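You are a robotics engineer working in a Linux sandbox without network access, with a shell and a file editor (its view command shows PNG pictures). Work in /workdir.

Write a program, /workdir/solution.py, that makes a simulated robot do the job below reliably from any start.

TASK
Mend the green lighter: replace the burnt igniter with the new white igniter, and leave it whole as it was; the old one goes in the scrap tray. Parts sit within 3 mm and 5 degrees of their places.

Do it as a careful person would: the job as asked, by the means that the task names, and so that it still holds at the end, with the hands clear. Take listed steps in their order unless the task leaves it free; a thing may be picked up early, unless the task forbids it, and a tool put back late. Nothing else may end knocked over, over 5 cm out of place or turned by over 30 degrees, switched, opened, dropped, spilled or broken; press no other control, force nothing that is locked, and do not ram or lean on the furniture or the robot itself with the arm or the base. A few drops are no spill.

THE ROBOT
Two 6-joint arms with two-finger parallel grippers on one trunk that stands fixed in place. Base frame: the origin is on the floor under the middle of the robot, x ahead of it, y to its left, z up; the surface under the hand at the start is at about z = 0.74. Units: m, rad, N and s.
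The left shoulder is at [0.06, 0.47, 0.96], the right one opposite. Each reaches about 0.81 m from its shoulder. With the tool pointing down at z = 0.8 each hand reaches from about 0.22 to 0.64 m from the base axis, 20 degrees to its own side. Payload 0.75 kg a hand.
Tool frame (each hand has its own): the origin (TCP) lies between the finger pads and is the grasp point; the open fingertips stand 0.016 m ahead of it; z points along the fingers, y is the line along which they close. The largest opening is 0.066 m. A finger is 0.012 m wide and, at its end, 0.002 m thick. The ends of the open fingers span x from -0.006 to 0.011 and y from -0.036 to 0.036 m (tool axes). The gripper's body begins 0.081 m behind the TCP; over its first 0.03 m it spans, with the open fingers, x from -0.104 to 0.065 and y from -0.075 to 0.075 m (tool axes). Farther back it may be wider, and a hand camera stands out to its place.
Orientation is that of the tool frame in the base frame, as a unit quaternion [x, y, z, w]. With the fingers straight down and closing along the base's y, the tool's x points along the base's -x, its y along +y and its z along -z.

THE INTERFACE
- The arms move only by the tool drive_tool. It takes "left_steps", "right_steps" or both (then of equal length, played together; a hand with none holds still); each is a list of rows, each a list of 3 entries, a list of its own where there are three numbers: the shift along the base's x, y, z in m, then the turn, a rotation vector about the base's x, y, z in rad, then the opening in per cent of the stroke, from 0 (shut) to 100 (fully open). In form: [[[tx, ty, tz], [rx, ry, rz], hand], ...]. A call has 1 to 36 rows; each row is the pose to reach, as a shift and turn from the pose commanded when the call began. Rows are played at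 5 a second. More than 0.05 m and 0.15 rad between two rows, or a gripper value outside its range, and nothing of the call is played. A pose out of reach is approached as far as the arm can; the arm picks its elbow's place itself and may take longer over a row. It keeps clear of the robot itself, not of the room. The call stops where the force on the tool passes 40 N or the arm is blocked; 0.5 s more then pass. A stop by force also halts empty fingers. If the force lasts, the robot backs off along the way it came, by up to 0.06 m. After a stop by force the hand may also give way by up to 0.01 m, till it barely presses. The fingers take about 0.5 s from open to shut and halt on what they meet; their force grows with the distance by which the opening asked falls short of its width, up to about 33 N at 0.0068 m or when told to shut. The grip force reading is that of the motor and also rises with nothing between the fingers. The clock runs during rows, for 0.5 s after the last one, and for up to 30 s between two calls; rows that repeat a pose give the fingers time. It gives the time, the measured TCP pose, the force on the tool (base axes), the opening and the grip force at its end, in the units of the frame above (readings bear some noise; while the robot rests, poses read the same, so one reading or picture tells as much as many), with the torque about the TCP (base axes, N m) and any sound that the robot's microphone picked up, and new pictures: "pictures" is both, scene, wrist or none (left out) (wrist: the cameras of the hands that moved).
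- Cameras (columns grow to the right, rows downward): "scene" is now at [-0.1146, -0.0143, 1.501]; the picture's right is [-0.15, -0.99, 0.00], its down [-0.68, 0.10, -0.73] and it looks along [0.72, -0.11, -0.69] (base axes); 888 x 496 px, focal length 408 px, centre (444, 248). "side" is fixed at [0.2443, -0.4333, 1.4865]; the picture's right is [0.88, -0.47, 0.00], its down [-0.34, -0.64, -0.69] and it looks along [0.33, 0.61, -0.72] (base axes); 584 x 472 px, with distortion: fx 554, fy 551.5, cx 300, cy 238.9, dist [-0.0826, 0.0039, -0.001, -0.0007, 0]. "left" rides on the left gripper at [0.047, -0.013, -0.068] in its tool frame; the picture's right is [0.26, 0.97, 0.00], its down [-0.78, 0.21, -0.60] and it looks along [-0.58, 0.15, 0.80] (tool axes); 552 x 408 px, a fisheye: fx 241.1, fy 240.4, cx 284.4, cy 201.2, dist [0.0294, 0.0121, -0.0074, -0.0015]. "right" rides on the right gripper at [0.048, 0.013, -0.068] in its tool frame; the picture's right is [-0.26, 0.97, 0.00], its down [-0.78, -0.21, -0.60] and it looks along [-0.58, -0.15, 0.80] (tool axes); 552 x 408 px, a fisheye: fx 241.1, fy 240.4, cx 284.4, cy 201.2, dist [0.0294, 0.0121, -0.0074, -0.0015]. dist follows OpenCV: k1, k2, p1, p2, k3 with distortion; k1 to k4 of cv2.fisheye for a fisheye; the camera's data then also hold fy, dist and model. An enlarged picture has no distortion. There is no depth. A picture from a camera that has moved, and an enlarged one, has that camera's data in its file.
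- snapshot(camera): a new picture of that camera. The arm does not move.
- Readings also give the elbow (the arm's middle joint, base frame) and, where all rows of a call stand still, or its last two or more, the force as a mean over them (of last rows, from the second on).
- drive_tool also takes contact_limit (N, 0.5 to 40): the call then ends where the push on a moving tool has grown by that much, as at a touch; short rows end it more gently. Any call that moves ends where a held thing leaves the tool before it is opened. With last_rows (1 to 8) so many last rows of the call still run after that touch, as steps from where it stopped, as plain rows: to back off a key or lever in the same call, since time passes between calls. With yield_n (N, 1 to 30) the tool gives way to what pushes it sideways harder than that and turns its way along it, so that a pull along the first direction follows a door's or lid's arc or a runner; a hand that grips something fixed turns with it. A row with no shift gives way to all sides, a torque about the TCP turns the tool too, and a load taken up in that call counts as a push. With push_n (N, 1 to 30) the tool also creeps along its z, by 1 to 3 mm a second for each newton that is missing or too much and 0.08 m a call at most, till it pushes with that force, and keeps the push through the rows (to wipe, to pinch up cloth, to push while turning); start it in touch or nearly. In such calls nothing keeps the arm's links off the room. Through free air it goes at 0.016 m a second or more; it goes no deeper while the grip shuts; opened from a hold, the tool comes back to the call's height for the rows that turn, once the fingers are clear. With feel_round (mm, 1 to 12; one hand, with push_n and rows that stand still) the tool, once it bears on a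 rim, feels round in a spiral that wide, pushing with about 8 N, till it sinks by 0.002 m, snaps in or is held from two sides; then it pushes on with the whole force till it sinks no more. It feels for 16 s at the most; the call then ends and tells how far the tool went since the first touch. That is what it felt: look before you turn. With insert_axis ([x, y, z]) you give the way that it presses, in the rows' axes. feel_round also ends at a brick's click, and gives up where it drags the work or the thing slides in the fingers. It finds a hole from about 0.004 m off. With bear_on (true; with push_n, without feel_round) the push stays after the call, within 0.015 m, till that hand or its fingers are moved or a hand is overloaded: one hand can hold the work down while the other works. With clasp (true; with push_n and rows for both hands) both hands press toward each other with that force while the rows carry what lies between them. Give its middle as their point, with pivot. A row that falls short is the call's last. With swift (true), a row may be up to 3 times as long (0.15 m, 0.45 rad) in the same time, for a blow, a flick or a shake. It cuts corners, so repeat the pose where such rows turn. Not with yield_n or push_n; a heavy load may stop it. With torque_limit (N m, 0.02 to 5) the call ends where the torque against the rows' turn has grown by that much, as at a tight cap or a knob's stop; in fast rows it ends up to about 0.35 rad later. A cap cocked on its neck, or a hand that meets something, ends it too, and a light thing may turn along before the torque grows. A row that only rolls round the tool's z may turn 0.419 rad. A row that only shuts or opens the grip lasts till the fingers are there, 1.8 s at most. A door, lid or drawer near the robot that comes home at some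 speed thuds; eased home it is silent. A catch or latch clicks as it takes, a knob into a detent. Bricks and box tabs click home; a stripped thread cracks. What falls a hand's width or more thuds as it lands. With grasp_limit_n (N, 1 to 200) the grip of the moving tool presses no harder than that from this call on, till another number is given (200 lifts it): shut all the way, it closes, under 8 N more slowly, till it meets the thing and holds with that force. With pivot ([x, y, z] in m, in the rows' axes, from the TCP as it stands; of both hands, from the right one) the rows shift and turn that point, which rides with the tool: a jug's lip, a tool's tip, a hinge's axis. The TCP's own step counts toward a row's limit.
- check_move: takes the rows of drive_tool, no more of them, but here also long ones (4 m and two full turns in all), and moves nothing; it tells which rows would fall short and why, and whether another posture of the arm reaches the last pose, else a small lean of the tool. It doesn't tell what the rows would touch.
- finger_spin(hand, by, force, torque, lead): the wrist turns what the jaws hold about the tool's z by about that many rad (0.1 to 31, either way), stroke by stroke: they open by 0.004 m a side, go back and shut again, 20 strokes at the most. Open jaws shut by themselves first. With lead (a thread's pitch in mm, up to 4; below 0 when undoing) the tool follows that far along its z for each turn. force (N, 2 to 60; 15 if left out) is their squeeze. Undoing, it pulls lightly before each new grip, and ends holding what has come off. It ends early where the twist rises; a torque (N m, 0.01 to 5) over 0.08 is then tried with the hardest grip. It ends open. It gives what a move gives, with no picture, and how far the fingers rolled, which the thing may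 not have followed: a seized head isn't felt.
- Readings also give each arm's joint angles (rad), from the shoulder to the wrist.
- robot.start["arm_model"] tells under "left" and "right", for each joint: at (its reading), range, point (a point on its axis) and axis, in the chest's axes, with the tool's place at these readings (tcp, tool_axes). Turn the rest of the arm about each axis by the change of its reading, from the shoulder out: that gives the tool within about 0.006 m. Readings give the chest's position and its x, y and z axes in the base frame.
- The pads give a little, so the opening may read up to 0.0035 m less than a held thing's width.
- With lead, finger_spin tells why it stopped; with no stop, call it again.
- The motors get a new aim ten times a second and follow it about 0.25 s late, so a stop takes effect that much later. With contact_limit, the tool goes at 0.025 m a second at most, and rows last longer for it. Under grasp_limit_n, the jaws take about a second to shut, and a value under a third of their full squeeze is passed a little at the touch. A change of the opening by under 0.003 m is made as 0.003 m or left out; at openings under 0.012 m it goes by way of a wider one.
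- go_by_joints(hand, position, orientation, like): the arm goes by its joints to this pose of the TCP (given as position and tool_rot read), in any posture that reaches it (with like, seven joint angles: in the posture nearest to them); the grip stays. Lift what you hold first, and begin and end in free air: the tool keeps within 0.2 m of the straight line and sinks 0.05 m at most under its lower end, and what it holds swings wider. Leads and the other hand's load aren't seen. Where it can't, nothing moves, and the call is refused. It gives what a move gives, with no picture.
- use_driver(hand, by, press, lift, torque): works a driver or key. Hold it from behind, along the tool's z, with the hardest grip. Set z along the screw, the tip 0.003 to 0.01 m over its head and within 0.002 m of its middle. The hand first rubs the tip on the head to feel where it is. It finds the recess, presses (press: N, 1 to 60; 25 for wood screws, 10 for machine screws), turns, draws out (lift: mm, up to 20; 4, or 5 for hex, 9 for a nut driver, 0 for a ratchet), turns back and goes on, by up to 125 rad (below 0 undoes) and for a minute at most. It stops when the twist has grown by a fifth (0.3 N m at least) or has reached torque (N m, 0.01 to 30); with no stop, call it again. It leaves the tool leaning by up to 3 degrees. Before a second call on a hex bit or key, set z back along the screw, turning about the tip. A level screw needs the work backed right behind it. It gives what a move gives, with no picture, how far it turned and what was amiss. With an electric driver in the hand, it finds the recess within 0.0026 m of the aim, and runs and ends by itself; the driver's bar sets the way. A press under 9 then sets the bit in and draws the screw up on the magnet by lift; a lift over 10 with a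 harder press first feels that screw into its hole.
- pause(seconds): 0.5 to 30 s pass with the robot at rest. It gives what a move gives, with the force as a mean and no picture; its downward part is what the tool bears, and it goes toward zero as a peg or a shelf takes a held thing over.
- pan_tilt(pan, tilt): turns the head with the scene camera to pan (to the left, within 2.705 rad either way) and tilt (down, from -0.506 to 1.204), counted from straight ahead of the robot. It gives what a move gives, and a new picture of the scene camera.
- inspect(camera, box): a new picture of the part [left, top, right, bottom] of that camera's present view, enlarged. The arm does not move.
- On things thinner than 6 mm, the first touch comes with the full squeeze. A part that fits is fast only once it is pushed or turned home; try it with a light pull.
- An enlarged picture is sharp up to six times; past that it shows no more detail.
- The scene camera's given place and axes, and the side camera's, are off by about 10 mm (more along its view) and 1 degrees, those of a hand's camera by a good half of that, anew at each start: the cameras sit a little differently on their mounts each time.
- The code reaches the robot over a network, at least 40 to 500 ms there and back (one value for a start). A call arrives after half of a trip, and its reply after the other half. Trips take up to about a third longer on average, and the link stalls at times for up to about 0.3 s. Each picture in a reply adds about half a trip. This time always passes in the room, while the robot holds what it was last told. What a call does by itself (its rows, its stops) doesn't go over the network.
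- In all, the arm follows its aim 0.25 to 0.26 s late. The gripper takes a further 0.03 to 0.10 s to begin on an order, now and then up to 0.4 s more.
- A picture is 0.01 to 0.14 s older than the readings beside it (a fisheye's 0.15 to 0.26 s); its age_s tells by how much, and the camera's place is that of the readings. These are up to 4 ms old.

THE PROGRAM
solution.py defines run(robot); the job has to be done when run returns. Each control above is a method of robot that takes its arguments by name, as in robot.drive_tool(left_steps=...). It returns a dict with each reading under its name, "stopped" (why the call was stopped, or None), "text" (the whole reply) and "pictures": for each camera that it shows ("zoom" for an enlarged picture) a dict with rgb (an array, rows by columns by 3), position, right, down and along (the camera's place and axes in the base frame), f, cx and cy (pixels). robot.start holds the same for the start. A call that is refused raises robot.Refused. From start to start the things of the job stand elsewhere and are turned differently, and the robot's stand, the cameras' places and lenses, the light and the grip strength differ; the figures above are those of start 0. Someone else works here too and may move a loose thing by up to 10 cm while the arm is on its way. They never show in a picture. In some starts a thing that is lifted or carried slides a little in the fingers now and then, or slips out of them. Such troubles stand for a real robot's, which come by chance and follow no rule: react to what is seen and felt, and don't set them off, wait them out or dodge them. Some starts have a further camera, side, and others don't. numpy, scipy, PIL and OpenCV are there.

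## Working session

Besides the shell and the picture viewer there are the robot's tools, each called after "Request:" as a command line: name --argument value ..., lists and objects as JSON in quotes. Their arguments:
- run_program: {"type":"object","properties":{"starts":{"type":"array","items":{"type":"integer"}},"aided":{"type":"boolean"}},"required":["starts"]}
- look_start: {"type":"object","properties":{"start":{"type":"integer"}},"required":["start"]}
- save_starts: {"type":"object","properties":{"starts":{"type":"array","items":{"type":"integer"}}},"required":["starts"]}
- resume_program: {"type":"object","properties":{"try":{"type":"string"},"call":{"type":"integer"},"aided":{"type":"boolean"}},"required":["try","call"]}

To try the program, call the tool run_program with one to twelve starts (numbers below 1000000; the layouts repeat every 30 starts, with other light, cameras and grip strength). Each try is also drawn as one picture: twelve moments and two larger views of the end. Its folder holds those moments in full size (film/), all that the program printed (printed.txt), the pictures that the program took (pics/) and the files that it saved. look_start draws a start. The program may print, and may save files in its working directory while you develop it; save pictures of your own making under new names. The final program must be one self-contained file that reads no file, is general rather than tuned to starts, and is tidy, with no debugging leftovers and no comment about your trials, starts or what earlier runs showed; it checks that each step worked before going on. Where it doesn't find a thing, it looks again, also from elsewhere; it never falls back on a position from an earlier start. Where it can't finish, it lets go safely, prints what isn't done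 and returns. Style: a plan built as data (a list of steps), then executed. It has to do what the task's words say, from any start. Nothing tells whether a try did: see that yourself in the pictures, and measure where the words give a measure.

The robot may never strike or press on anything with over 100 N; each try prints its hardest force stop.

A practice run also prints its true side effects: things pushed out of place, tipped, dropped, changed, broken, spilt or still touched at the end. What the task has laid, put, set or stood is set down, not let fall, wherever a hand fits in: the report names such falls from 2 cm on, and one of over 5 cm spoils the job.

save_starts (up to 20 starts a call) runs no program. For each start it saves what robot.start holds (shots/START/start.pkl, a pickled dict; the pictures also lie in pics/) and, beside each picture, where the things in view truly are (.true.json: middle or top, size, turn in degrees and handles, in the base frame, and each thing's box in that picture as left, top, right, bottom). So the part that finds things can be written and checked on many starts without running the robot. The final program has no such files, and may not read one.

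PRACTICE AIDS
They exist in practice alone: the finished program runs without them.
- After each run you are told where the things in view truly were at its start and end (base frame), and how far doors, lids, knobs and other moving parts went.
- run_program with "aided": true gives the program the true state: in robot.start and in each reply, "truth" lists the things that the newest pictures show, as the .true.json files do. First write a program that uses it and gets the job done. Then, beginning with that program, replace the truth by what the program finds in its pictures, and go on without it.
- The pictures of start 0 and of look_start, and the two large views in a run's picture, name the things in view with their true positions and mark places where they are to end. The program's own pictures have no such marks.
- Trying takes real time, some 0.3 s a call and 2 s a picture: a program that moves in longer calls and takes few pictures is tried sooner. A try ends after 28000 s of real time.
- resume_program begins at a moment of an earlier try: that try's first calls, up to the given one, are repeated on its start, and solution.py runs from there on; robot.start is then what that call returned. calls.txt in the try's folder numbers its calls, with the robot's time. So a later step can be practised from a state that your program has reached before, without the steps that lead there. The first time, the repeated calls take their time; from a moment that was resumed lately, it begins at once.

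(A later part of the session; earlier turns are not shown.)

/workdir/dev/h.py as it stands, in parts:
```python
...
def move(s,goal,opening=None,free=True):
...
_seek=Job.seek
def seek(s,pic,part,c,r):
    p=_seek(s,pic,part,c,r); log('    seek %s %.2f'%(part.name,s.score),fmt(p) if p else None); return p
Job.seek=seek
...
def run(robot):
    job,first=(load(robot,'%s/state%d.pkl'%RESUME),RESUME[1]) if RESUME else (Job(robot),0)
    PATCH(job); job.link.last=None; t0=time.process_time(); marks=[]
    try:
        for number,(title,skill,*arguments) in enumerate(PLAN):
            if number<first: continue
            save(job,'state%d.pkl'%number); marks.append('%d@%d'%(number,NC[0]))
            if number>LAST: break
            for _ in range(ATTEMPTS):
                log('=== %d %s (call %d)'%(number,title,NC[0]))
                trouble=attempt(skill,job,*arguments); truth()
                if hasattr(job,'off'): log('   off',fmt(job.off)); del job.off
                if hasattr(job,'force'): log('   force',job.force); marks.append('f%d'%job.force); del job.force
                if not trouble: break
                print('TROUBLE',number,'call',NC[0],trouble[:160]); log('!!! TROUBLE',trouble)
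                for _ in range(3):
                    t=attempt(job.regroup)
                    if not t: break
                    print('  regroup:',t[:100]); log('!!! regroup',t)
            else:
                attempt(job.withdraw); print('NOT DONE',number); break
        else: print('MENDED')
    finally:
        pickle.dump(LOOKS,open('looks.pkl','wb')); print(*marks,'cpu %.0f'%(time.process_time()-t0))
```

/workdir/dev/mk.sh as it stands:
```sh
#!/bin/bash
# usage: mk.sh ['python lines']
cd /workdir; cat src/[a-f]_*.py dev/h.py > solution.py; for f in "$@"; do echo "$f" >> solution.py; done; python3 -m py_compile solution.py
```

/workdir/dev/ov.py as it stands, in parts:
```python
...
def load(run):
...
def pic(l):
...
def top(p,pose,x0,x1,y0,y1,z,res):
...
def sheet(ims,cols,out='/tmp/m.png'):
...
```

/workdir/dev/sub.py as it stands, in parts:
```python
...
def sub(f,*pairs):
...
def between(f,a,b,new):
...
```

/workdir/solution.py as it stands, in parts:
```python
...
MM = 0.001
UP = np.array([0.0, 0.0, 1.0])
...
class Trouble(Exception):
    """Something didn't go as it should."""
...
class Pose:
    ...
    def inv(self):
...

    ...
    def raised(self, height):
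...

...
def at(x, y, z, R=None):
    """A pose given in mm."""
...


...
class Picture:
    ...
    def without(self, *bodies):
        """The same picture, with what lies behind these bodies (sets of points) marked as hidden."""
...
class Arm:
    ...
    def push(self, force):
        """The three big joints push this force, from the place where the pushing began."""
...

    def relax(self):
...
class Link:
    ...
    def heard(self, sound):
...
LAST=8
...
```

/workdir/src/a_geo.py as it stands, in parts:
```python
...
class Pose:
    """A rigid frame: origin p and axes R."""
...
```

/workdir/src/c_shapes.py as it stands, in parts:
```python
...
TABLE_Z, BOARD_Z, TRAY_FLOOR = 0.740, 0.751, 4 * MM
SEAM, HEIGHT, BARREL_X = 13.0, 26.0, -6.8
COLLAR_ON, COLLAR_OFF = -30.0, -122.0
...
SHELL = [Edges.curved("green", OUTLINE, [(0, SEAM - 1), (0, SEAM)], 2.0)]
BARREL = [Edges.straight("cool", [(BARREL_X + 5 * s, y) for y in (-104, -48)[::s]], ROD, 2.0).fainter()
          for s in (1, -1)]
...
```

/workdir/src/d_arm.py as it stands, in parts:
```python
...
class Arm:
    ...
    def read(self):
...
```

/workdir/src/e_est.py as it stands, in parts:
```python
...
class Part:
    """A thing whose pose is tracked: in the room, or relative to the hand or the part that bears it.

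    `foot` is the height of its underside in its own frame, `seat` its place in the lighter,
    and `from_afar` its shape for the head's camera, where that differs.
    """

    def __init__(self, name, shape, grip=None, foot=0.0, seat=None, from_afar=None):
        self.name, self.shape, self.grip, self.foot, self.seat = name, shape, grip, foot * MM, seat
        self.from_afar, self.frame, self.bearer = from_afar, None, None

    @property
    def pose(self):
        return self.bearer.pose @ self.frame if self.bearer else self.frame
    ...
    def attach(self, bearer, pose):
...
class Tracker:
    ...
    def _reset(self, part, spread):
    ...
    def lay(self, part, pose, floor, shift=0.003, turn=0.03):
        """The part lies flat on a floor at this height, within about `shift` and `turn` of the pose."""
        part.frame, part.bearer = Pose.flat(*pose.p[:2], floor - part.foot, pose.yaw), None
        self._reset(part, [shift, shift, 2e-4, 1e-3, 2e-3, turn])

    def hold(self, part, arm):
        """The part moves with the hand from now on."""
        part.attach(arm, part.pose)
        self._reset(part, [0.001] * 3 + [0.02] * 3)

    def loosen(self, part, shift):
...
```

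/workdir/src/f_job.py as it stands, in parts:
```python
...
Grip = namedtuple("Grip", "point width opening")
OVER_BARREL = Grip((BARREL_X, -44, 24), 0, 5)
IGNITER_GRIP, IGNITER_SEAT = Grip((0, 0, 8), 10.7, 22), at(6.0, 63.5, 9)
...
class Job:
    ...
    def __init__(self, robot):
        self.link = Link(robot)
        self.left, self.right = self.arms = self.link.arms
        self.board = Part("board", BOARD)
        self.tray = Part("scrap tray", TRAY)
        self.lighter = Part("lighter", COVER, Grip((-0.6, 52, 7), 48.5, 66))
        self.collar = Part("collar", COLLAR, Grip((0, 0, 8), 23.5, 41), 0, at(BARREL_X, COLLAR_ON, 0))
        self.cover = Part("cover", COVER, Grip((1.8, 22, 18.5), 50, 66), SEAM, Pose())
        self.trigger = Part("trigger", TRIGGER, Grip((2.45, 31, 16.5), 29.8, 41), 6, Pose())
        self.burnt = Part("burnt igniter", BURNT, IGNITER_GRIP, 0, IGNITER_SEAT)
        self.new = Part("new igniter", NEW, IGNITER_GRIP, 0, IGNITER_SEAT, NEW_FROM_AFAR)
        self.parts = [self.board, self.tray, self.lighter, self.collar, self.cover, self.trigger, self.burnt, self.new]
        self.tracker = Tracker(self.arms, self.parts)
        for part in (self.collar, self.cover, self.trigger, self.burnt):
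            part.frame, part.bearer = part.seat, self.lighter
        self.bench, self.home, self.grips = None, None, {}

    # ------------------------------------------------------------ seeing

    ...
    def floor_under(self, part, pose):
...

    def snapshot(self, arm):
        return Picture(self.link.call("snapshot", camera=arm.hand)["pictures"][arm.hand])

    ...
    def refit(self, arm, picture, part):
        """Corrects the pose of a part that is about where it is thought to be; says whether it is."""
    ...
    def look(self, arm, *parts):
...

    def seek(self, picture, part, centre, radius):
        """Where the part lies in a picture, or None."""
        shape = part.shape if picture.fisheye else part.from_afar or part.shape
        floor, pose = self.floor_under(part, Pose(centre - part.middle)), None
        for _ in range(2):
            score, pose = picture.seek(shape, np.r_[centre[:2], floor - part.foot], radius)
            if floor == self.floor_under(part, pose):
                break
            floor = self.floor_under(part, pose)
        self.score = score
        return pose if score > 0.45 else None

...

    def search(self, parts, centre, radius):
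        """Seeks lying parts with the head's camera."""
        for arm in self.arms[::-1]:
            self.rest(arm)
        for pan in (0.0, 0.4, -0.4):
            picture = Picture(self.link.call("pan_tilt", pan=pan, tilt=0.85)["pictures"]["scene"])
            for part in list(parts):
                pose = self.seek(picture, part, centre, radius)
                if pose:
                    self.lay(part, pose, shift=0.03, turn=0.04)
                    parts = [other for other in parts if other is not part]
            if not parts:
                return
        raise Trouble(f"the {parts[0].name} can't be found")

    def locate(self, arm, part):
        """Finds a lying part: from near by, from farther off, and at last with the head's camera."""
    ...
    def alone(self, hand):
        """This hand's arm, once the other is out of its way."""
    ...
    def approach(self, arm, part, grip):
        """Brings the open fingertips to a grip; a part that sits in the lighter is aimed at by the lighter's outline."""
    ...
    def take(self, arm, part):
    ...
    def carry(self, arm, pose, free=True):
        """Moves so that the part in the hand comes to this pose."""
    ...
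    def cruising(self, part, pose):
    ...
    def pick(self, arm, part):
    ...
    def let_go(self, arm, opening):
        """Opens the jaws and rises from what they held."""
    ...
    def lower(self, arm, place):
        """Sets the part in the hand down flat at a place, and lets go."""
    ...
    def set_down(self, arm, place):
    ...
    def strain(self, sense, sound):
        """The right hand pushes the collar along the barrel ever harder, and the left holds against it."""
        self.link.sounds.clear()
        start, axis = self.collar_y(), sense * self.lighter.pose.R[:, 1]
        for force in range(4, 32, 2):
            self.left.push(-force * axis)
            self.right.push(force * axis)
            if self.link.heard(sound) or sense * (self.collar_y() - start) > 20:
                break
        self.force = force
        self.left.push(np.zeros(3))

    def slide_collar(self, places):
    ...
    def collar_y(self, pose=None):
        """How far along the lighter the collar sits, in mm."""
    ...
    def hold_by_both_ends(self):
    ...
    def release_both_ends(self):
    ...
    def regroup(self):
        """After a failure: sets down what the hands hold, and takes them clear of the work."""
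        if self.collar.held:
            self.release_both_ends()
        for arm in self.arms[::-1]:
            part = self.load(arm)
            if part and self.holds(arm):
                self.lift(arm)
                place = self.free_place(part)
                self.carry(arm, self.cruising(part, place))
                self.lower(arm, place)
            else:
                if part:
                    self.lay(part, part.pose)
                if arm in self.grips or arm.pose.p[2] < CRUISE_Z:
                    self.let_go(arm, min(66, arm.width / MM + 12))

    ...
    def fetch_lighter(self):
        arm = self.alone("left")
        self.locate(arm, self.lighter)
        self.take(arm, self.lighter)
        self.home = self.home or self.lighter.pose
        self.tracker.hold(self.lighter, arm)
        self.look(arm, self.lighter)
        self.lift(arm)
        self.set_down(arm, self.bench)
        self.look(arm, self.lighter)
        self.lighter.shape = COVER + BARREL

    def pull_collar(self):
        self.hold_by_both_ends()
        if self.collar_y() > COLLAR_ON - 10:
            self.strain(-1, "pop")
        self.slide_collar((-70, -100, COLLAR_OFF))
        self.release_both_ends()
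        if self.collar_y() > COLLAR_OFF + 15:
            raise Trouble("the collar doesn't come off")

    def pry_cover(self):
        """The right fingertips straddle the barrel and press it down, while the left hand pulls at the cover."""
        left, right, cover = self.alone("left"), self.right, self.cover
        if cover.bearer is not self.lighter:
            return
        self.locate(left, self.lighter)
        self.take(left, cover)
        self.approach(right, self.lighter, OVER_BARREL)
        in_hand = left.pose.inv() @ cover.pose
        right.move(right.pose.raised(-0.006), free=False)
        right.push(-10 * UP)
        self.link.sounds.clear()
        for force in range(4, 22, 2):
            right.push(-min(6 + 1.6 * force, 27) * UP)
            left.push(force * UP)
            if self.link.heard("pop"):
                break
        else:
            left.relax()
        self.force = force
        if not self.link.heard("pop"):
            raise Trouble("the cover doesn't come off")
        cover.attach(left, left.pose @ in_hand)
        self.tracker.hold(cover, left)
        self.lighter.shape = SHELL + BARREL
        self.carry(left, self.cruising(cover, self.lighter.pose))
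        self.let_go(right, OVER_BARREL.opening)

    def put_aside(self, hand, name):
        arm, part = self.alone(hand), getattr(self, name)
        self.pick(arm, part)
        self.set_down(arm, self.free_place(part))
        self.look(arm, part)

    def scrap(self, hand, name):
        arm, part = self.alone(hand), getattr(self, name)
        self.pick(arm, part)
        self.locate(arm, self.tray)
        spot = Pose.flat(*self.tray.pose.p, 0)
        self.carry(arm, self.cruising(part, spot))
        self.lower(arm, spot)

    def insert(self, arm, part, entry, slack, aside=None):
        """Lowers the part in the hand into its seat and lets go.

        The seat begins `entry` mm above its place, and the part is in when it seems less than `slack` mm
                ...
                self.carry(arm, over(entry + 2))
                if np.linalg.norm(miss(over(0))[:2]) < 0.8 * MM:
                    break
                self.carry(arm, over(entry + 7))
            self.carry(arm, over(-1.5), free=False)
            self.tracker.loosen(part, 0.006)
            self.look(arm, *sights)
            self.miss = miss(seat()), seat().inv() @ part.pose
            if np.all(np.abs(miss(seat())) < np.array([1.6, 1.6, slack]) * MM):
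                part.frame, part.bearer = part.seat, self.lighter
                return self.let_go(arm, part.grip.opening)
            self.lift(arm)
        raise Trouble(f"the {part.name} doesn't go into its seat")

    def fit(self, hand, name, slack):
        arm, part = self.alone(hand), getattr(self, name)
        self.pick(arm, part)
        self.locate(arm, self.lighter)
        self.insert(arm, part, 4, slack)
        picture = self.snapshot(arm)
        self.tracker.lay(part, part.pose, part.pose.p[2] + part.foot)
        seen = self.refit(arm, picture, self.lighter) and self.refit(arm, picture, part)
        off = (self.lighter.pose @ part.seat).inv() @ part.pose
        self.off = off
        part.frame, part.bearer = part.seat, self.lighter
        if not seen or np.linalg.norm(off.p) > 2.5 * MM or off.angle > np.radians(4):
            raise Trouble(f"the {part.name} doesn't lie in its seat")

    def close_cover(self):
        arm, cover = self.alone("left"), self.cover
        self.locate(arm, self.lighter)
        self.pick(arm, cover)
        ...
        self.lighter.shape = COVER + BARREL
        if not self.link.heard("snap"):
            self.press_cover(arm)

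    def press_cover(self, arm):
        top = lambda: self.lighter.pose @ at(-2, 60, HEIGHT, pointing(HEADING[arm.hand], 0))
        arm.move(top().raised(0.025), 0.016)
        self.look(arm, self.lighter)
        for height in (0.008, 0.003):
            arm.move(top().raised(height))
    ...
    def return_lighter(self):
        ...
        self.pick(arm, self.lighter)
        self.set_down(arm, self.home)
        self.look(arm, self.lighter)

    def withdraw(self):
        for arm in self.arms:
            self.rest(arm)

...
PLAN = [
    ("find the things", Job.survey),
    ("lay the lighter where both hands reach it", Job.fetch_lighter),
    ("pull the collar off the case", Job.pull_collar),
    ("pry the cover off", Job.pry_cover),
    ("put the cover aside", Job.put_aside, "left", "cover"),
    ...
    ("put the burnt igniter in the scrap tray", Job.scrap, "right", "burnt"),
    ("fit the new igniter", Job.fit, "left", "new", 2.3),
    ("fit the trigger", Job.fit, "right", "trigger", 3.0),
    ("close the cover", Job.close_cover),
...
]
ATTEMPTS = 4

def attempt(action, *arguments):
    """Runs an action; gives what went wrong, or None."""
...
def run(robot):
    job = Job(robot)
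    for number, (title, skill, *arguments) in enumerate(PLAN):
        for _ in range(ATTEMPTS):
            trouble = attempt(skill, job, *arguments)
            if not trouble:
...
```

```bash
cd /workdir; grep -v "board r" runs/057_start9/log.txt | cut -c1-200 | tail -28
```

```text
    fit[13] #276 R trigger(held) r4 ok 0.94 n109 chi2 d[1.2 0.8 -0.9 0.9 -0.1 -0.3] tipd[0.0 0.0 0.0] [370.9 -253.2 733.2][0.9 -0.1 0.5]
  #277 t321 R n2 tip[374.5 -222.0 757.8] F[1 0 -6] w29.6  e[-13 2 -18 48 11 -64] miss [1.7 0.2 2.0 -0.0 -0.4 -0.1] touch
  #278 t322 R n2 tip[375.4 -222.4 766.5] F[0 1 -7] w29.6  e[-13 3 -17 40 7 -53] miss [2.6 -0.1 2.8 0.2 -0.5 -0.0] touch
  #279 t323 R n3 tip[374.4 -222.1 800.4] F[0 0 -6] w29.6  e[-8 3 -19 35 5 -49] miss [1.6 0.2 2.9 0.4 -0.3 0.0] 
  #280 t326 R n10 tip[368.8 -19.8 831.5] F[-6 -8 2] w29.6  e[-7 14 0 43 -18 -44] miss [-0.6 -2.1 -11.0 -1.5 1.0 0.8] 
    seek lighter 0.93 [366.9 -46.9 740.0][0.0 0.0 -3.8]
    fit[16] #281 R lighter r4 ok 1.00 n130 chi2 d[-1.7 0.7 -1.7 -0.2 0.1 -0.5] tipd[-0.5 0.0 1.8] [364.9 -45.8 740.0][-0.0 -0.0 -4.2]
  #282 t328 R n3 tip[369.2 -16.1 797.8] F[2 2 3] w29.6  e[-8 19 7 54 -18 -51] miss [-0.2 -1.2 0.7 -0.1 -0.1 -0.2] 
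    fit[17] #283 R trigger(held) r4 ok 0.99 n116 chi1 d[0.2 0.0 -0.6 0.6 -0.5 0.1] tipd[0.0 0.0 0.0] [364.9 -47.1 779.2][0.5 -0.6 -4.4]
    fit[18] #283 R lighter r4 ok 1.00 n117 chi1 d[-0.3 0.7 -0.8 -0.1 0.0 0.1] tipd[0.0 0.2 0.8] [364.6 -44.9 740.0][-0.0 -0.0 -4.2]
  #284 t329 R n3 tip[367.8 -12.5 772.0] F[-6 -9 4] w29.6  e[-8 21 -14 56 -13 -61] miss [-1.4 -1.7 -1.3 -0.2 0.1 -0.2] 
    fit[20] #285 R trigger(held) r4 ok 0.99 n116 chi0 d[0.1 0.2 0.3 0.6 -0.2 -0.0] tipd[0.0 0.0 0.0] [363.4 -43.4 754.0][0.4 -0.2 -4.5]
    fit[21] #285 R lighter r4 ok 0.99 n110 chi1 d[-0.1 -0.2 -0.4 -0.0 0.0 0.1] tipd[0.0 0.1 0.4] [364.5 -44.9 740.0][-0.0 -0.0 -4.1]
  #286 t330 R n2 tip[369.3 -11.7 763.7] F[-7 -8 2] w29.6  e[-9 21 -10 55 -14 -62] miss [0.3 -0.9 -0.0 -0.2 -0.1 0.1] 
  #287 t331 R n2 tip[369.5 -10.6 768.1] F[1 2 -5] w29.6  e[-9 -24 -7 57 -13 -57] miss [0.5 0.3 -0.6 -0.0 -0.1 -0.0] 
  #288 t332 R n2 tip[368.7 -10.6 764.8] F[2 2 5] w29.6  e[-8 22 4 53 -17 -58] miss [-0.3 0.2 1.1 0.1 0.1 0.0] 
  #289 t333 R n2 tip[369.5 -9.8 760.8] F[0 0 9] w29.6  e[-8 30 1 50 -15 -52] miss [0.5 1.0 4.6 0.5 -0.3 0.2] touch
    fit[23] #290 R trigger(held) r4 ok 1.00 n116 chi0 d[0.2 0.4 -0.4 0.9 -0.6 0.1] tipd[0.0 0.0 0.0] [365.5 -40.5 742.4][1.4 -0.8 -3.8]
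    fit[24] #290 R lighter r4 ok 0.99 n104 chi3 d[0.2 2.6 0.0 -0.0 0.0 -0.3] tipd[-0.0 -0.1 -0.0] [364.7 -42.4 740.0][-0.0 -0.0 -4.3]
   SEAT [0.1 1.4 3.0] [0.6 1.9 2.3][1.4 -0.7 0.6]
   TRUTH gas tank [360 61 752] y-95 t0 | white ign [369 16 755] y-95 t0 | red trigg [362 -22 754] y-94 t2 | green cas [364 205 746] y-91 t0 | nose coll [340 -165 752] y175 t90 | burnt ign [489 -131 76
  #291 t335 R n5 tip[368.6 -12.3 755.4] F[-2 -2 5] w40.8  e[-8 21 1 60 -15 -57]
  #292 t336 R n2 tip[369.5 -12.4 768.4] F[7 8 -6] w40.8  e[-9 -18 -2 55 -6 -56] miss [0.9 -0.1 1.0 0.1 -0.4 -0.0] touch
  #293 t337 R n2 tip[367.3 -11.7 793.0] F[-1 -2 -7] w40.8  e[-9 -23 -8 45 -16 -50] miss [-1.2 0.6 0.0 0.1 0.2 0.2] 
    fit[26] #294 R lighter r4 ok 0.99 n146 chi1 d[-1.2 -0.4 0.3 -0.0 0.0 -0.4] tipd[0.0 0.0 -0.3] [363.3 -42.8 740.0][-0.0 -0.0 -4.7]
    fit[27] #294 R trigger r4 ok 0.80 n121 chi1 d[-0.6 0.6 0.3 -0.0 0.0 0.5] tipd[0.0 -0.1 -0.2] [363.9 -41.9 740.0][0.0 0.0 -3.8]
   TRUTH gas tank [360 60 752] y-95 t0 | white ign [369 15 755] y-95 t0 | red trigg [362 -22 753] y-94 t0 | green cas [364 205 746] y-91 t0 | nose coll [340 -165 752] y175 t90 | burnt ign [489 -131 76
   off [0.4 1.0 0.1][0.0 0.0 0.9]
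```

```bash
cd /workdir; bash dev/mk.sh 'ATTEMPTS=1' "RESUME=('054_start9',8)" 'LAST=8' "AIMS=[at(2.5,0,0),at(-2.5,0,0),at(0,-3,0),at(4.5,0,0),at(-4.5,0,0),at(0,5.5,0),at(0,-5.5,0)]" "PLAN[8]=PLAN[8][:-1]+(-10,)" "def PATCH(j):
    for p in j.parts: p.from_afar=None" && echo ok
```

```text
ok
```

Request:
resume_program --try "054_start9" --call 259 --aided true

```text
start 9: the program ran to its end; ended at 399 s after 110 calls; force stops 0; side effects: gl shell was pushed out of place; picture: runs/058_start9/film.png
truly, at the start (base frame, m): white igniter middle [0.485, 0.285, 0.757], turned -90.0 degrees; red trigger middle [0.574, 0.172, 0.764], turned -90.0 degrees; green case cover middle [0.572, 0.202, 0.771], turned -90.0 degrees; nose collar middle [0.565, 0.116, 0.764], turned 88.0 degrees; scrap tray top [0.485, -0.135, 0.755], turned -90.0 degrees; scrap tray middle [0.485, -0.135, 0.762], turned -90.0 degrees; gas lighter board middle [0.555, 0.12, 0.745], turned -90.0 degrees; green lighter middle [0.572, 0.146, 0.76], turned -90.0 degrees
truly, at the end (base frame, m): gas tank middle [0.372, 0.079, 0.752], turned -94.0 degrees; white igniter middle [0.382, 0.034, 0.755], turned -94.0 degrees; red trigger middle [0.365, -0.231, 0.747], turned -90.0 degrees; green case cover middle [0.364, 0.209, 0.746], turned -90.0 degrees; nose collar middle [0.352, -0.163, 0.752], turned 176.0 degrees; burnt igniter middle [0.489, -0.131, 0.761], turned -90.0 degrees; scrap tray top [0.485, -0.135, 0.755], turned -90.0 degrees; scrap tray middle [0.485, -0.135, 0.762], turned -90.0 degrees; green lighter middle [0.371, -0.03, 0.749], turned -94.0 degrees; gas lighter board middle [0.555, 0.12, 0.745], turned -90.0 degrees
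TROUBLE 8 call 361 the trigger doesn't go into its seat
NOT DONE 8
8@259 cpu 6
```

```bash
cd /workdir; grep -B6 -A1 SEAT runs/058_start9/log.txt | grep -E "touch|SEAT|TRUTH|lighter r" | sed -E 's/.*(red trigg[^|]*).*(green lig[^|]*).*/      \1 \2/' | cut -c1-180
```

```text
  #291 t334 R n2 tip[373.5 -11.9 764.2] F[-8 -9 11] w29.6  e[-10 38 -10 51 -15 -54] miss [2.2 2.9 9.1 1.1 -0.5 -0.0] touch
    fit[26] #292 R lighter r4 ok 0.99 n110 chi0 d[0.4 0.3 -0.1 -0.0 -0.0 0.0] tipd[-0.0 0.0 0.1] [364.9 -44.8 740.0][-0.0 -0.0 -4.1]
   SEAT [4.0 2.5 7.6] [4.2 3.2 6.8][1.8 -0.7 -0.1]
      red trigg [367 -23 759] y-94 t1  green lig [358 -50 749] y-94 t0 
  #301 t341 R n2 tip[368.5 -10.7 763.8] F[-6 -9 14] w29.6  e[-9 40 -6 54 -18 -63] miss [1.7 3.3 9.1 0.7 -0.5 -0.1] touch
    fit[35] #302 R lighter r4 ok 0.99 n98 chi10 d[2.8 3.9 0.5 0.0 -0.0 0.0] tipd[-0.1 -0.3 -0.6] [367.7 -41.1 740.0][-0.0 -0.0 -4.2]
   SEAT [-3.7 -0.8 6.8] [-3.5 -1.3 7.3][-1.3 -0.3 0.3]
      red trigg [361 -22 758] y-94 t5  green lig [360 -46 749] y-94 t0 
  #313 t351 R n2 tip[373.1 -10.6 763.6] F[-6 -8 11] w29.6  e[-9 38 -9 58 -10 -70] miss [2.2 3.0 8.9 0.8 -0.7 -0.1] touch
    fit[44] #314 R lighter r4 ok 0.99 n108 chi3 d[1.5 2.3 0.2 0.0 -0.0 0.2] tipd[-0.1 -0.2 -0.2] [368.1 -39.2 739.9][-0.0 -0.0 -4.1]
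   SEAT [0.6 -2.3 6.9] [0.6 -2.5 7.2][-0.6 -0.4 -0.3]
      red trigg [366 -22 758] y-95 t3  green lig [362 -44 749] y-94 t0 
  #323 t358 R n2 tip[380.4 -5.2 764.2] F[-7 -8 13] w29.6  e[-11 38 -6 55 -14 -63] miss [3.2 3.3 9.4 0.8 -0.6 -0.1] touch
    fit[53] #324 R lighter r4 ok 0.99 n112 chi6 d[2.6 2.4 -0.2 -0.0 0.0 0.2] tipd[-0.1 -0.0 0.2] [370.8 -36.6 739.9][-0.0 -0.0 -4.0]
   SEAT [5.0 0.8 7.9] [5.2 1.2 7.5][0.9 -0.6 -0.2]
      red trigg [374 -16 759] y-94 t2  green lig [364 -41 749] y-94 t0 
  #335 t368 R n2 tip[372.9 -3.4 764.1] F[0 0 14] w29.6  e[-9 38 1 54 -13 -64] miss [1.9 2.2 8.9 0.9 -0.4 -0.1] touch
    fit[62] #336 R lighter r4 ok 0.99 n102 chi7 d[2.3 2.8 0.7 0.1 -0.0 0.1] tipd[-0.2 -0.3 -0.7] [373.3 -34.3 739.9][-0.0 -0.0 -3.9]
   SEAT [-4.9 -0.7 6.5] [-4.9 -1.0 6.9][-0.8 -0.2 -0.1]
      red trigg [366 -15 758] y-94 t4  green lig [367 -39 749] y-94 t0 
  #345 t375 R n2 tip[380.2 5.8 764.3] F[-6 -9 13] w29.6  e[-8 39 -10 56 -10 -69] miss [2.6 3.3 9.4 0.9 -0.5 -0.4] touch
    fit[71] #346 R lighter r4 ok 0.83 n96 chi11 d[3.2 3.7 0.6 0.1 -0.1 0.3] tipd[-0.2 -0.3 -0.7] [375.9 -30.6 739.9][-0.0 -0.0 -3.7]
   SEAT [-0.5 4.9 7.3] [-0.7 5.2 6.9][0.8 -0.1 -0.6]
      red trigg [374 -5 759] y-95 t2  green lig [370 -32 749] y-94 t0 
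  #357 t384 R n2 tip[382.3 0.6 763.3] F[-7 -9 12] w29.6  e[-8 35 -5 65 -21 -77] miss [1.7 2.7 8.3 0.5 -0.1 -0.3] touch
    fit[80] #358 R lighter r4 ok 0.99 n109 chi2 d[0.7 1.6 -0.1 0.0 0.0 -0.3] tipd[-0.0 -0.0 0.1] [377.6 -26.0 739.9][-0.0 -0.0 -3.8]
   SEAT [0.7 -4.4 6.8] [0.6 -4.4 6.9][-0.2 0.3 -0.0]
      red trigg [376 -10 758] y-94 t3  green lig [371 -30 749] y-94 t0 
```

```bash
cd /workdir; awk '/=== 10/{p=1} /=== 11/{exit} p' runs/054_start8/log.txt | cut -c1-200 | grep -v "board r" | sed -n '14,70p'; for r in 054_start3 054_start5 054_start6 054_start7 054_start8 054_start9; do grep -E "^   force|^===" runs/$r/log.txt | grep -B1 force | grep -v '^--' | awk '/===/{s=$2} /force/{printf "%s:%s ", s,$2}'; echo; done
cat > /tmp/t.py <<'E'
import sys; sys.argv=['x']
exec(open('dev/ov.py').read())
L=load('054_start8'); I=[i for i,l in enumerate(L) if l['part']=='collar' and 'file' in l]; print(I)
lit=[l for l in L[:I[0]] if l['part']=='lighter'][-1]; P=Pose(*lit['pose'])
sheet([top(pic(L[i]),P,-35,25,-170,-20,13,0.12) for i in I[:2]]+[cv2.resize(pic(L[I[0]]).rgb.astype(np.uint8),None,fx=1.2,fy=1.2)],1)
E
python3 /tmp/t.py
```

```text
  #304 t346 R n11 tip[346.6 -96.3 788.7] F[-5 -7 3] w40.9  e[-14 32 -8 81 -16 -87] miss [-2.7 -12.4 -16.2 -2.7 1.1 0.5] 
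    fit[162] #305 R lighter r4 ok 0.98 n53 chi3 d[-0.1 3.7 -1.1 0.0 0.1 -0.4] tipd[0.1 -1.6 1.0] [357.5 -47.0 739.9][0.0 -0.0 -2.5]
  #306 t348 R n5 tip[348.4 -189.1 819.7] F[8 6 -3] w65.7  e[-21 0 6 75 -1 -93] miss [4.1 2.4 4.8 0.7 -1.1 -0.7] 
    seek collar 0.87 [345.1 -165.5 740.0][0.0 0.0 174.9]
  #308 t350 R n3 tip[343.7 -168.4 795.9] F[-6 -5 3] w40.9  e[-14 43 -16 81 0 -93] miss [-1.8 -2.9 -2.1 -0.4 0.2 -0.1] 
    fit[164] #309 R collar r4 ok 1.00 n86 chi0 d[-0.1 1.3 -0.5 0.0 -0.0 2.0] tipd[0.0 -0.2 0.5] [345.4 -164.4 740.0][0.0 -0.0 -0.7]
  #310 t351 R n2 tip[344.4 -168.1 772.4] F[-6 -4 4] w40.9  e[-18 44 -18 92 3 -112] miss [-0.5 -3.2 -1.6 -0.5 0.1 -0.4] 
    fit[166] #311 R collar r4 ok 0.99 n85 chi1 d[-0.9 -0.6 -0.4 -0.0 -0.0 -0.2] tipd[0.1 0.1 0.4] [344.2 -165.4 740.0][0.0 0.0 -0.8]
  #312 t352 R n2 tip[346.2 -165.3 760.7] F[-5 -5 4] w40.9  e[-11 41 -15 94 2 -114] miss [1.8 -0.4 -0.3 -0.0 -0.0 -0.2] 
  #313 t353 R n2 tip[345.3 -166.1 750.7] F[2 1 4] w40.9  e[-11 40 -6 87 11 -102] miss [0.9 -1.1 -1.2 -0.1 -0.4 0.0] 
  #314 t354 R n2 tip[344.4 -165.8 747.4] F[-5 -4 4] w40.9  e[-11 42 -21 87 11 -102] miss [-0.1 -0.8 -0.5 -0.1 -0.2 -0.1] 
    fit[168] #315 R collar r4 ok 0.85 n73 chi0 d[0.3 0.2 -0.0 0.0 -0.0 0.3] tipd[-0.0 -0.0 0.0] [344.7 -164.8 740.0][0.0 0.0 -0.5]
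  #316 t356 R n5 tip[345.6 -164.6 747.1] F[-6 -5 3] w23.6  e[-12 38 -14 87 11 -104]
    fit[170] #317 L lighter(held) r4 ok 0.99 n160 chi1 d[0.2 -1.8 -0.1 0.0 -0.1 -0.1] tipd[0.0 0.0 0.0] [358.0 -49.5 739.9][0.1 -0.1 -2.8]
  #318 t357 R n3 tip[349.5 -129.5 747.5] F[-6 -6 5] w23.6  e[-9 39 -10 106 -1 -118] miss [1.2 -0.5 -0.1 -0.3 0.2 0.1] 
  #319 t358 R n3 tip[350.2 -103.0 747.4] F[-6 -6 5] w23.6  e[-13 37 -7 122 1 -136] miss [0.3 1.0 -0.2 -0.3 -0.1 -0.0] 
  #320 t359 R n2 tip[349.7 -96.7 747.6] F[-4 -7 4] w23.6  e[-12 38 -13 105 3 -119] miss [-0.5 0.3 0.0 0.3 0.0 0.0] touch
  #321 t360 R n2 tip[349.7 -92.3 747.7] F[-7 -10 8] w23.6  e[-11 42 -19 103 7 -115] miss [-0.9 -1.2 0.1 0.2 -0.1 0.0] touch
  #322 t361 R n2 tip[352.2 -90.2 747.7] F[-7 -15 8] w23.6  e[-3 42 -20 111 2 -116] miss [1.2 -4.1 0.0 -0.0 -0.0 -0.0] touch
  #323 t362 R n2 tip[353.0 -80.4 748.1] F[-5 -8 5] w23.6  e[-9 40 -16 91 2 -106] miss [-0.6 0.0 0.6 0.6 0.2 -0.0] touch
  #324 t363 L n2 tip[362.6 2.9 747.0] F[1 3 -4] w48.7  e[-1 -25 -11 56 -16 -57]
  #325 t364 R n2 tip[352.6 -80.3 748.2] F[-3 -8 -4] w23.6  e[-6 1 -13 104 -3 -112]
  #326 t365 L n2 tip[362.9 2.9 747.9] F[-2 10 -6] w48.7  e[4 -32 -11 59 -20 -55]
  #327 t366 R n2 tip[352.5 -80.0 749.1] F[-2 -10 -5] w23.6  e[-2 -6 -13 109 -9 -117]
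  #328 t367 L n2 tip[363.9 3.1 748.3] F[4 5 -5] w48.7  e[9 -35 -11 64 -22 -51]
  #329 t368 R n2 tip[353.1 -79.6 749.8] F[0 -9 -6] w23.6  e[2 -9 -15 109 -9 -112]
  #330 t369 L n2 tip[364.3 2.4 749.3] F[3 7 -6] w48.7 heard: snap e[12 -35 -13 68 -20 -57]
  #331 t370 R n2 tip[353.8 -79.5 750.4] F[-3 -15 -5] w23.6  e[7 -10 -17 109 -10 -117]
  #332 t371 L n2 tip[365.2 4.5 748.4] F[4 -2 2] w48.7  e[-5 -5 -1 50 -16 -37]
  #333 t372 R n2 tip[355.0 -77.5 751.9] F[2 1 0] w23.6  e[-12 16 -3 95 -7 -112]
  #334 t374 R n5 tip[356.1 -77.5 752.0] F[3 3 -1] w40.6  e[-12 17 -4 98 0 -114]
  #335 t375 R n2 tip[354.3 -75.7 762.6] F[1 2 -7] w40.6  e[-12 -11 -4 93 -2 -102] miss [-1.9 1.8 -1.4 0.5 0.3 0.6] touch
  #336 t376 R n3 tip[354.0 -73.9 792.8] F[-1 0 -6] w40.6  e[-12 -12 -4 87 -8 -93] miss [-2.1 3.6 -0.2 0.7 0.4 1.0] 
  #337 t377 L n2 tip[365.5 4.7 747.9] F[4 -3 -2] w48.7  e[-9 -8 -5 47 -9 -41]
  #338 t379 L n5 tip[365.8 4.7 747.6] F[4 -5 0] w65.7  e[-9 -9 -6 47 -6 -43]
  #339 t380 L n2 tip[366.8 3.7 758.7] F[2 -3 -6] w65.7  e[-9 -33 -6 45 -4 -45] miss [1.0 -1.0 -0.9 -0.3 -0.3 -0.0] touch
  #340 t381 L n3 tip[366.2 3.5 791.8] F[-1 1 -6] w65.7  e[-9 -37 0 52 -17 -51] miss [0.4 -1.2 -1.2 0.1 0.0 -0.2] 
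   TRUTH white ign [375 17 755] y-93 t0 | red trigg [369 -21 753] y-94 t0 | green cas [368 9 760] y-93 t0 | nose coll [356 -77 753] y176 t90 | scrap tra [485 -135 762] y-90 t0 | green lig [365 -47 749
   force 10
2:6 3:20 3:14 9:12 10:12 
2:14 3:14 9:10 10:12 
2:14 3:8 9:10 10:16 
2:8 3:20 3:18 
2:8 3:12 9:6 10:10 
2:14 3:14 
[164, 166, 168]
```

View /tmp/m.png

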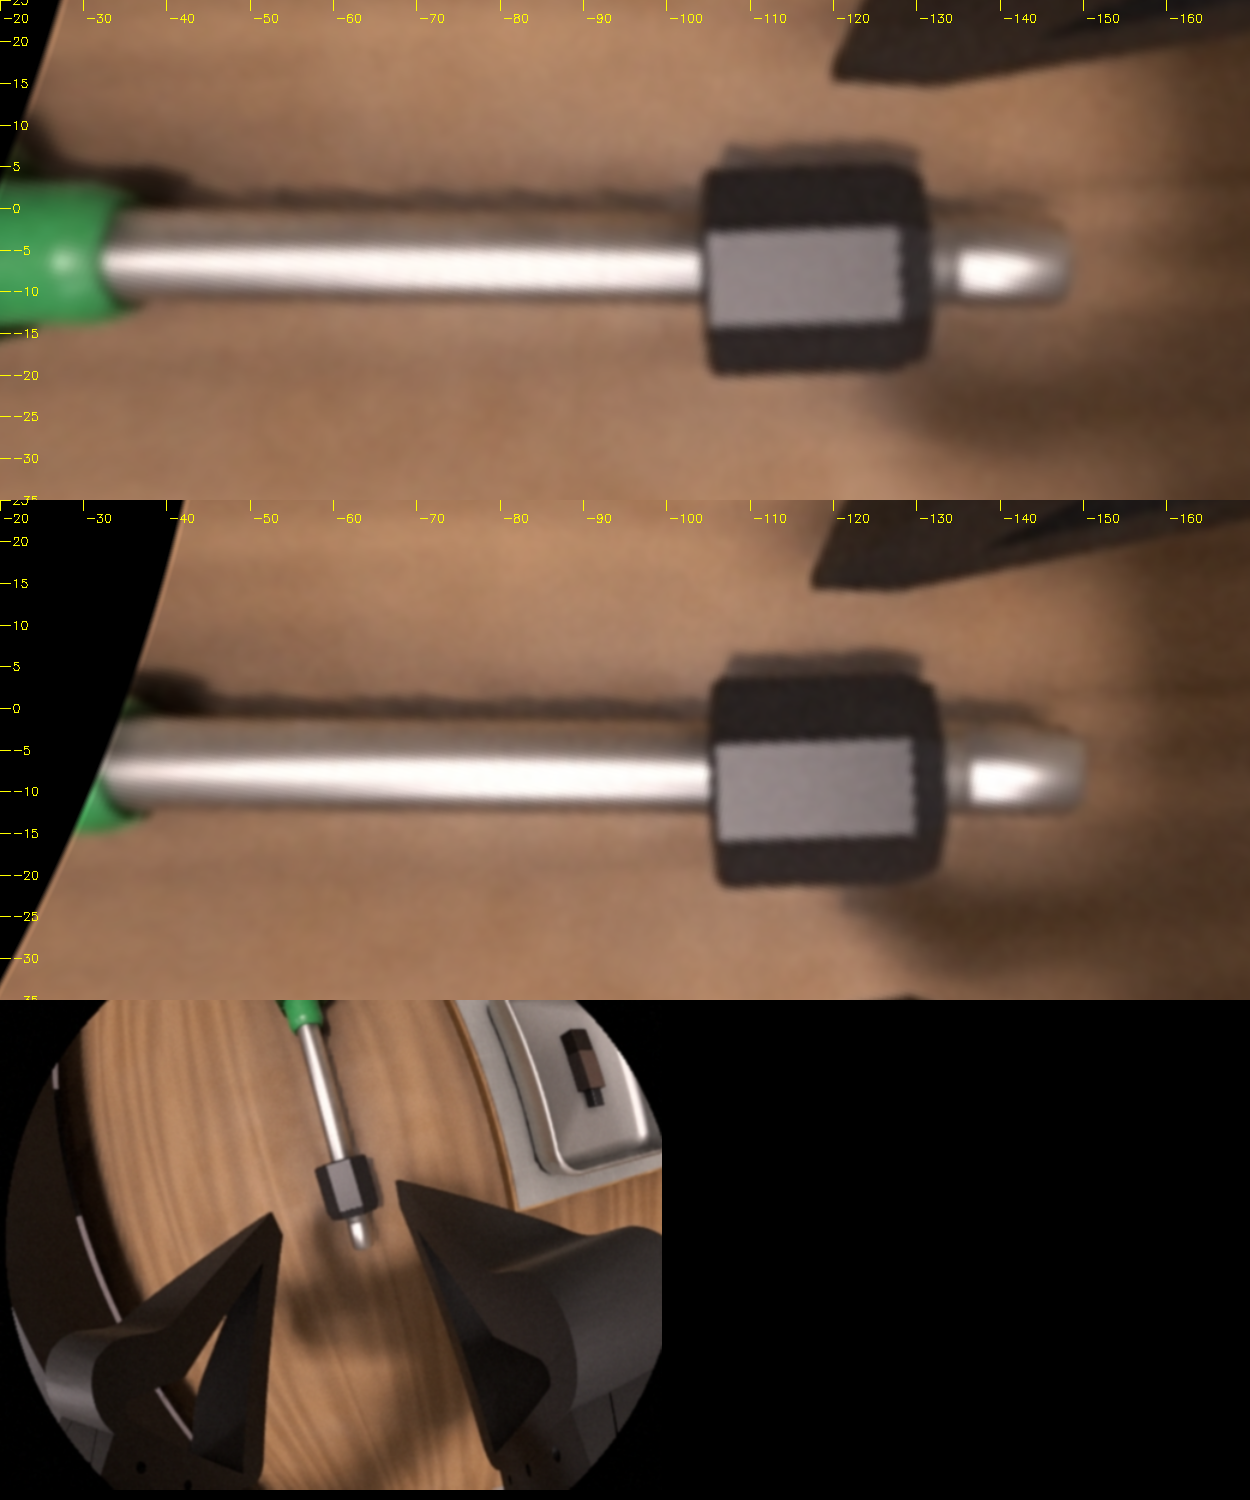

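```bash
cd /workdir; python3 - <<'E'
exec(open('dev/sub.py').read())
sub('e_est.py',('''    and `from_afar` its shape for the head's camera, where that differs.
''','''    and `from_afar` its shape for the head's camera, where that differs. A `fallen` part may lie askew.
'''),('self.from_afar, self.frame, self.bearer = from_afar, None, None','self.from_afar, self.frame, self.bearer, self.fallen = from_afar, None, None, False'),
('''        """The part lies flat on a floor at this height, within about `shift` and `turn` of the pose."""
''','''        """The part lies on a floor at this height, within about `shift` and `turn` of the pose."""
'''),
('''        self._reset(part, [shift, shift, 2e-4, 1e-3, 2e-3, turn])
''','''        self._reset(part, [shift, shift, *((0.005, 0.1, 0.15) if part.fallen else (2e-4, 1e-3, 2e-3)), turn])
'''),
('''        part.attach(arm, part.pose)
        self._reset''','''        part.attach(arm, part.pose)
        part.fallen = False
        self._reset'''))
between('f_job.py','    def seek(self','    def search(self','''    def seek(self, picture, part, centre, radius, height=0.0):
        """Where the part lies in a picture, `height` above the surface; or None."""
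        shape = part.shape if picture.fisheye else part.from_afar or part.shape
        floor, pose = self.floor_under(part, Pose(centre - part.middle)), None
        for _ in range(2):
            score, pose = picture.seek(shape, np.r_[centre[:2], floor + height - part.foot], radius)
            if floor == self.floor_under(part, pose):
                break
            floor = self.floor_under(part, pose)
        self.score = score
        return pose if score > 0.45 else None

    def alone_in(self, picture, part):
        """The picture without the other known things that could be taken for this part."""
        others = [other for other in self.parts[2:] if other is not part and other.frame and not other.bearer]
        return picture.without(*(other.body for other in others))

    def find(self, arm, part):
        """Seeks a lying part all round its last place, a fallen one also on the other things; says if it was found."""
        picture, before = self.snapshot(arm), part.pose
        self.tracker.fit(arm, self.view(arm, picture, self.board), self.board, 11, 0.6)
        view = self.view(arm, picture, part)
        for sight, height in [(self.alone_in(view, part), 0.0)] + [(view, 0.011)] * part.fallen:
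            pose = self.seek(sight, part, before(part.middle), 0.125, height)
            if pose:
                self.tracker.lay(part, pose, pose.p[2] + part.foot)
                if part is self.tray or self.refit(arm, picture, part):
                    return True
                self.lay(part, before)
        return False

''')
sub('f_job.py',('''        self.link.sounds.clear()
        start, axis''','''        start, axis'''),
('''                if part:
                    self.lay(part, part.pose)
''','''                if part:
                    self.lose(part)
'''),
('''    def snapshot(self, arm):''','''    def lose(self, part):
        part.fallen = True
        self.lay(part, part.pose)

    def snapshot(self, arm):'''),
('''        self.lower(arm, spot)
''','''        self.lower(arm, spot)
        self.look(arm, part)
        if self.floor_under(part, part.pose) != self.floor(self.tray.pose.p):
            raise Trouble(f"the {part.name} isn't in the tray")
'''),
('''            if np.all(np.abs(miss(seat())) < np.array([1.6, 1.6, slack]) * MM):''','''            if self.link.heard("snap") or np.all(np.abs(miss(seat())) < np.array([1.6, 1.6, slack]) * MM):'''),
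('def fit(self, hand, name, slack):','def fit(self, hand, name, entry, slack):'),('self.insert(arm, part, 4, slack)','self.insert(arm, part, entry, slack)'),
('"left", "new", 2.3)','"left", "new", 4, 2.3)'),('"right", "trigger", 3.0)','"right", "trigger", 6, 4.5)'),
('''        part.frame, part.bearer = part.seat, self.lighter
        if not seen or np.linalg.norm(off.p) > 2.5 * MM or off.angle > np.radians(4):
            raise Trouble(f"the {part.name} doesn't lie in its seat")
''','''        if not seen or np.linalg.norm(off.p) > 2.5 * MM or off.angle > np.radians(4):
            self.lose(part)
            raise Trouble(f"the {part.name} doesn't lie in its seat")
        part.frame, part.bearer = part.seat, self.lighter
'''),
('''        self.locate(arm, self.lighter)
        self.pick(arm, cover)
        self.link.sounds.clear()
        self.insert(arm, cover, 9, 2.6, at(62, 25, 0))
''','''        if not self.link.heard("snap"):
            if not cover.fallen:
                self.locate(arm, self.lighter)
            self.pick(arm, cover)
            self.lighter.shape = SHELL + BARREL
            self.insert(arm, cover, 9, 2.6, at(62, 25, 0))
        cover.frame, cover.bearer = cover.seat, self.lighter
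'''),
('''        self.hold_by_both_ends()
        self.link.sounds.clear()
        self.slide_collar((-80, -55, -48, -42, -37, -33))
        if not self.link.heard("snap"):
            self.strain(1, "snap")
        self.release_both_ends()
''','''        if not self.link.heard("snap"):
            self.hold_by_both_ends()
            self.slide_collar(y for y in (-80, -55, -48, -42, -37, -33) if y > self.collar_y())
            if not self.link.heard("snap"):
                self.strain(1, "snap")
            self.release_both_ends()
'''),
('''        self.set_down(arm, self.home)
        self.look(arm, self.lighter)
''','''        self.set_down(arm, self.home)
        self.look(arm, self.lighter)
        off = self.home.inv() @ self.lighter.pose
        if np.linalg.norm(off.p) > 0.01 or off.angle > np.radians(5):
            raise Trouble("the lighter isn't back in its place")
'''),
('ATTEMPTS = 4','ATTEMPTS = 6'),
('''    for number, (title, skill, *arguments) in enumerate(PLAN):
''','''    for number, (title, skill, *arguments) in enumerate(PLAN):
        job.link.sounds.clear()
'''))
between('f_job.py','    def pry_cover(self','    def put_aside(self','''    def pull_cover(self, loose):
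        """The right fingertips press on the barrel and the left hand pulls up, ever harder, till the cover is loose."""
        self.right.move(self.right.pose.raised(-0.006), free=False)
        self.right.push(-10 * UP)
        for force in range(4, 22, 2):
            self.right.push(-min(6 + 1.6 * force, 27) * UP)
            if not self.pins_barrel():
                break
            self.left.push(force * UP)
            self.force = force
            if loose():
                return
        self.left.relax()

    def pins_barrel(self):
        return abs(self.right.pose.p[2] - self.lighter.pose.p[2] - BARREL_TOP * MM) < 5 * MM

    def pry_cover(self):
        left, right, cover = self.alone("left"), self.right, self.cover
        if cover.bearer is not self.lighter:
            return
        self.locate(left, self.lighter)
        self.take(left, cover)
        self.approach(right, self.lighter, OVER_BARREL)
        in_hand, height = left.pose.inv() @ cover.pose, left.pose.p[2]
        loose = lambda: self.link.heard("pop") or self.pins_barrel() and left.pose.p[2] > height + 0.025
        trouble = attempt(self.pull_cover, loose)
        if not loose():
            raise Trouble(trouble or "the cover doesn't come off")
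        cover.attach(left, left.pose @ in_hand)
        self.tracker.hold(cover, left)
        self.lighter.shape = SHELL + BARREL
        self.carry(left, self.cruising(cover, self.lighter.pose))
        self.let_go(right, OVER_BARREL.opening)

''')
sub('f_job.py',('OVER_BARREL = Grip((BARREL_X, -44, 24), 0, 5)','OVER_BARREL = Grip((BARREL_X, -44, BARREL_TOP + 6), 0, 5)'))
sub('c_shapes.py',('SEAM, HEIGHT, BARREL_X = 13.0, 26.0, -6.8','SEAM, HEIGHT, BARREL_X, BARREL_TOP = 13.0, 26.0, -6.8, 18.0'))
sub('/workdir/dev/h.py',("def seek(s,pic,part,c,r):\n    p=_seek(s,pic,part,c,r);","def seek(s,pic,part,c,r,h=0.0):\n    p=_seek(s,pic,part,c,r,h);"),("            if number>LAST: break\n","            if number>LAST: break\n            job.link.sounds.clear()\n"))
E
cat dev/sub.py; bash dev/mk.sh && grep -n "def attempt" solution.py
```

```text
def _path(f): return '/workdir/'+(f if '/' in f else 'src/'+f)
def sub(f,*pairs):
    s=open(_path(f)).read()
    for a,b in pairs:
        assert s.count(a)==1,(s.count(a),a)
        s=s.replace(a,b)
    open(_path(f),'w').write(s)
def between(f,a,b,new):
    s=open(_path(f)).read(); i=s.index(a); j=s.index(b,i)
    open(_path(f),'w').write(s[:i]+new+s[j:])
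1195:def attempt(action, *arguments):Traceback (most recent call last):
  File "<stdin>", line 152, in <module>
  File "<string>", line 3, in sub
FileNotFoundError: [Errno 2] No such file or directory: '/workdir//workdir/dev/h.py'
```

```bash
cd /workdir; python3 - <<'E'
exec(open('dev/sub.py').read())
sub('dev/h.py',("def seek(s,pic,part,c,r):\n    p=_seek(s,pic,part,c,r);","def seek(s,pic,part,c,r,h=0.0):\n    p=_seek(s,pic,part,c,r,h);"),("            if number>LAST: break\n","            if number>LAST: break\n            job.link.sounds.clear()\n"))
sub('f_job.py',('self.slide_collar(y for y in (-80, -55, -48, -42, -37, -33) if y > self.collar_y())','self.slide_collar([y for y in (-80, -55, -48, -42, -37, -33) if y > self.collar_y()])'))
E
bash dev/mk.sh && echo built
```

```text
built
```

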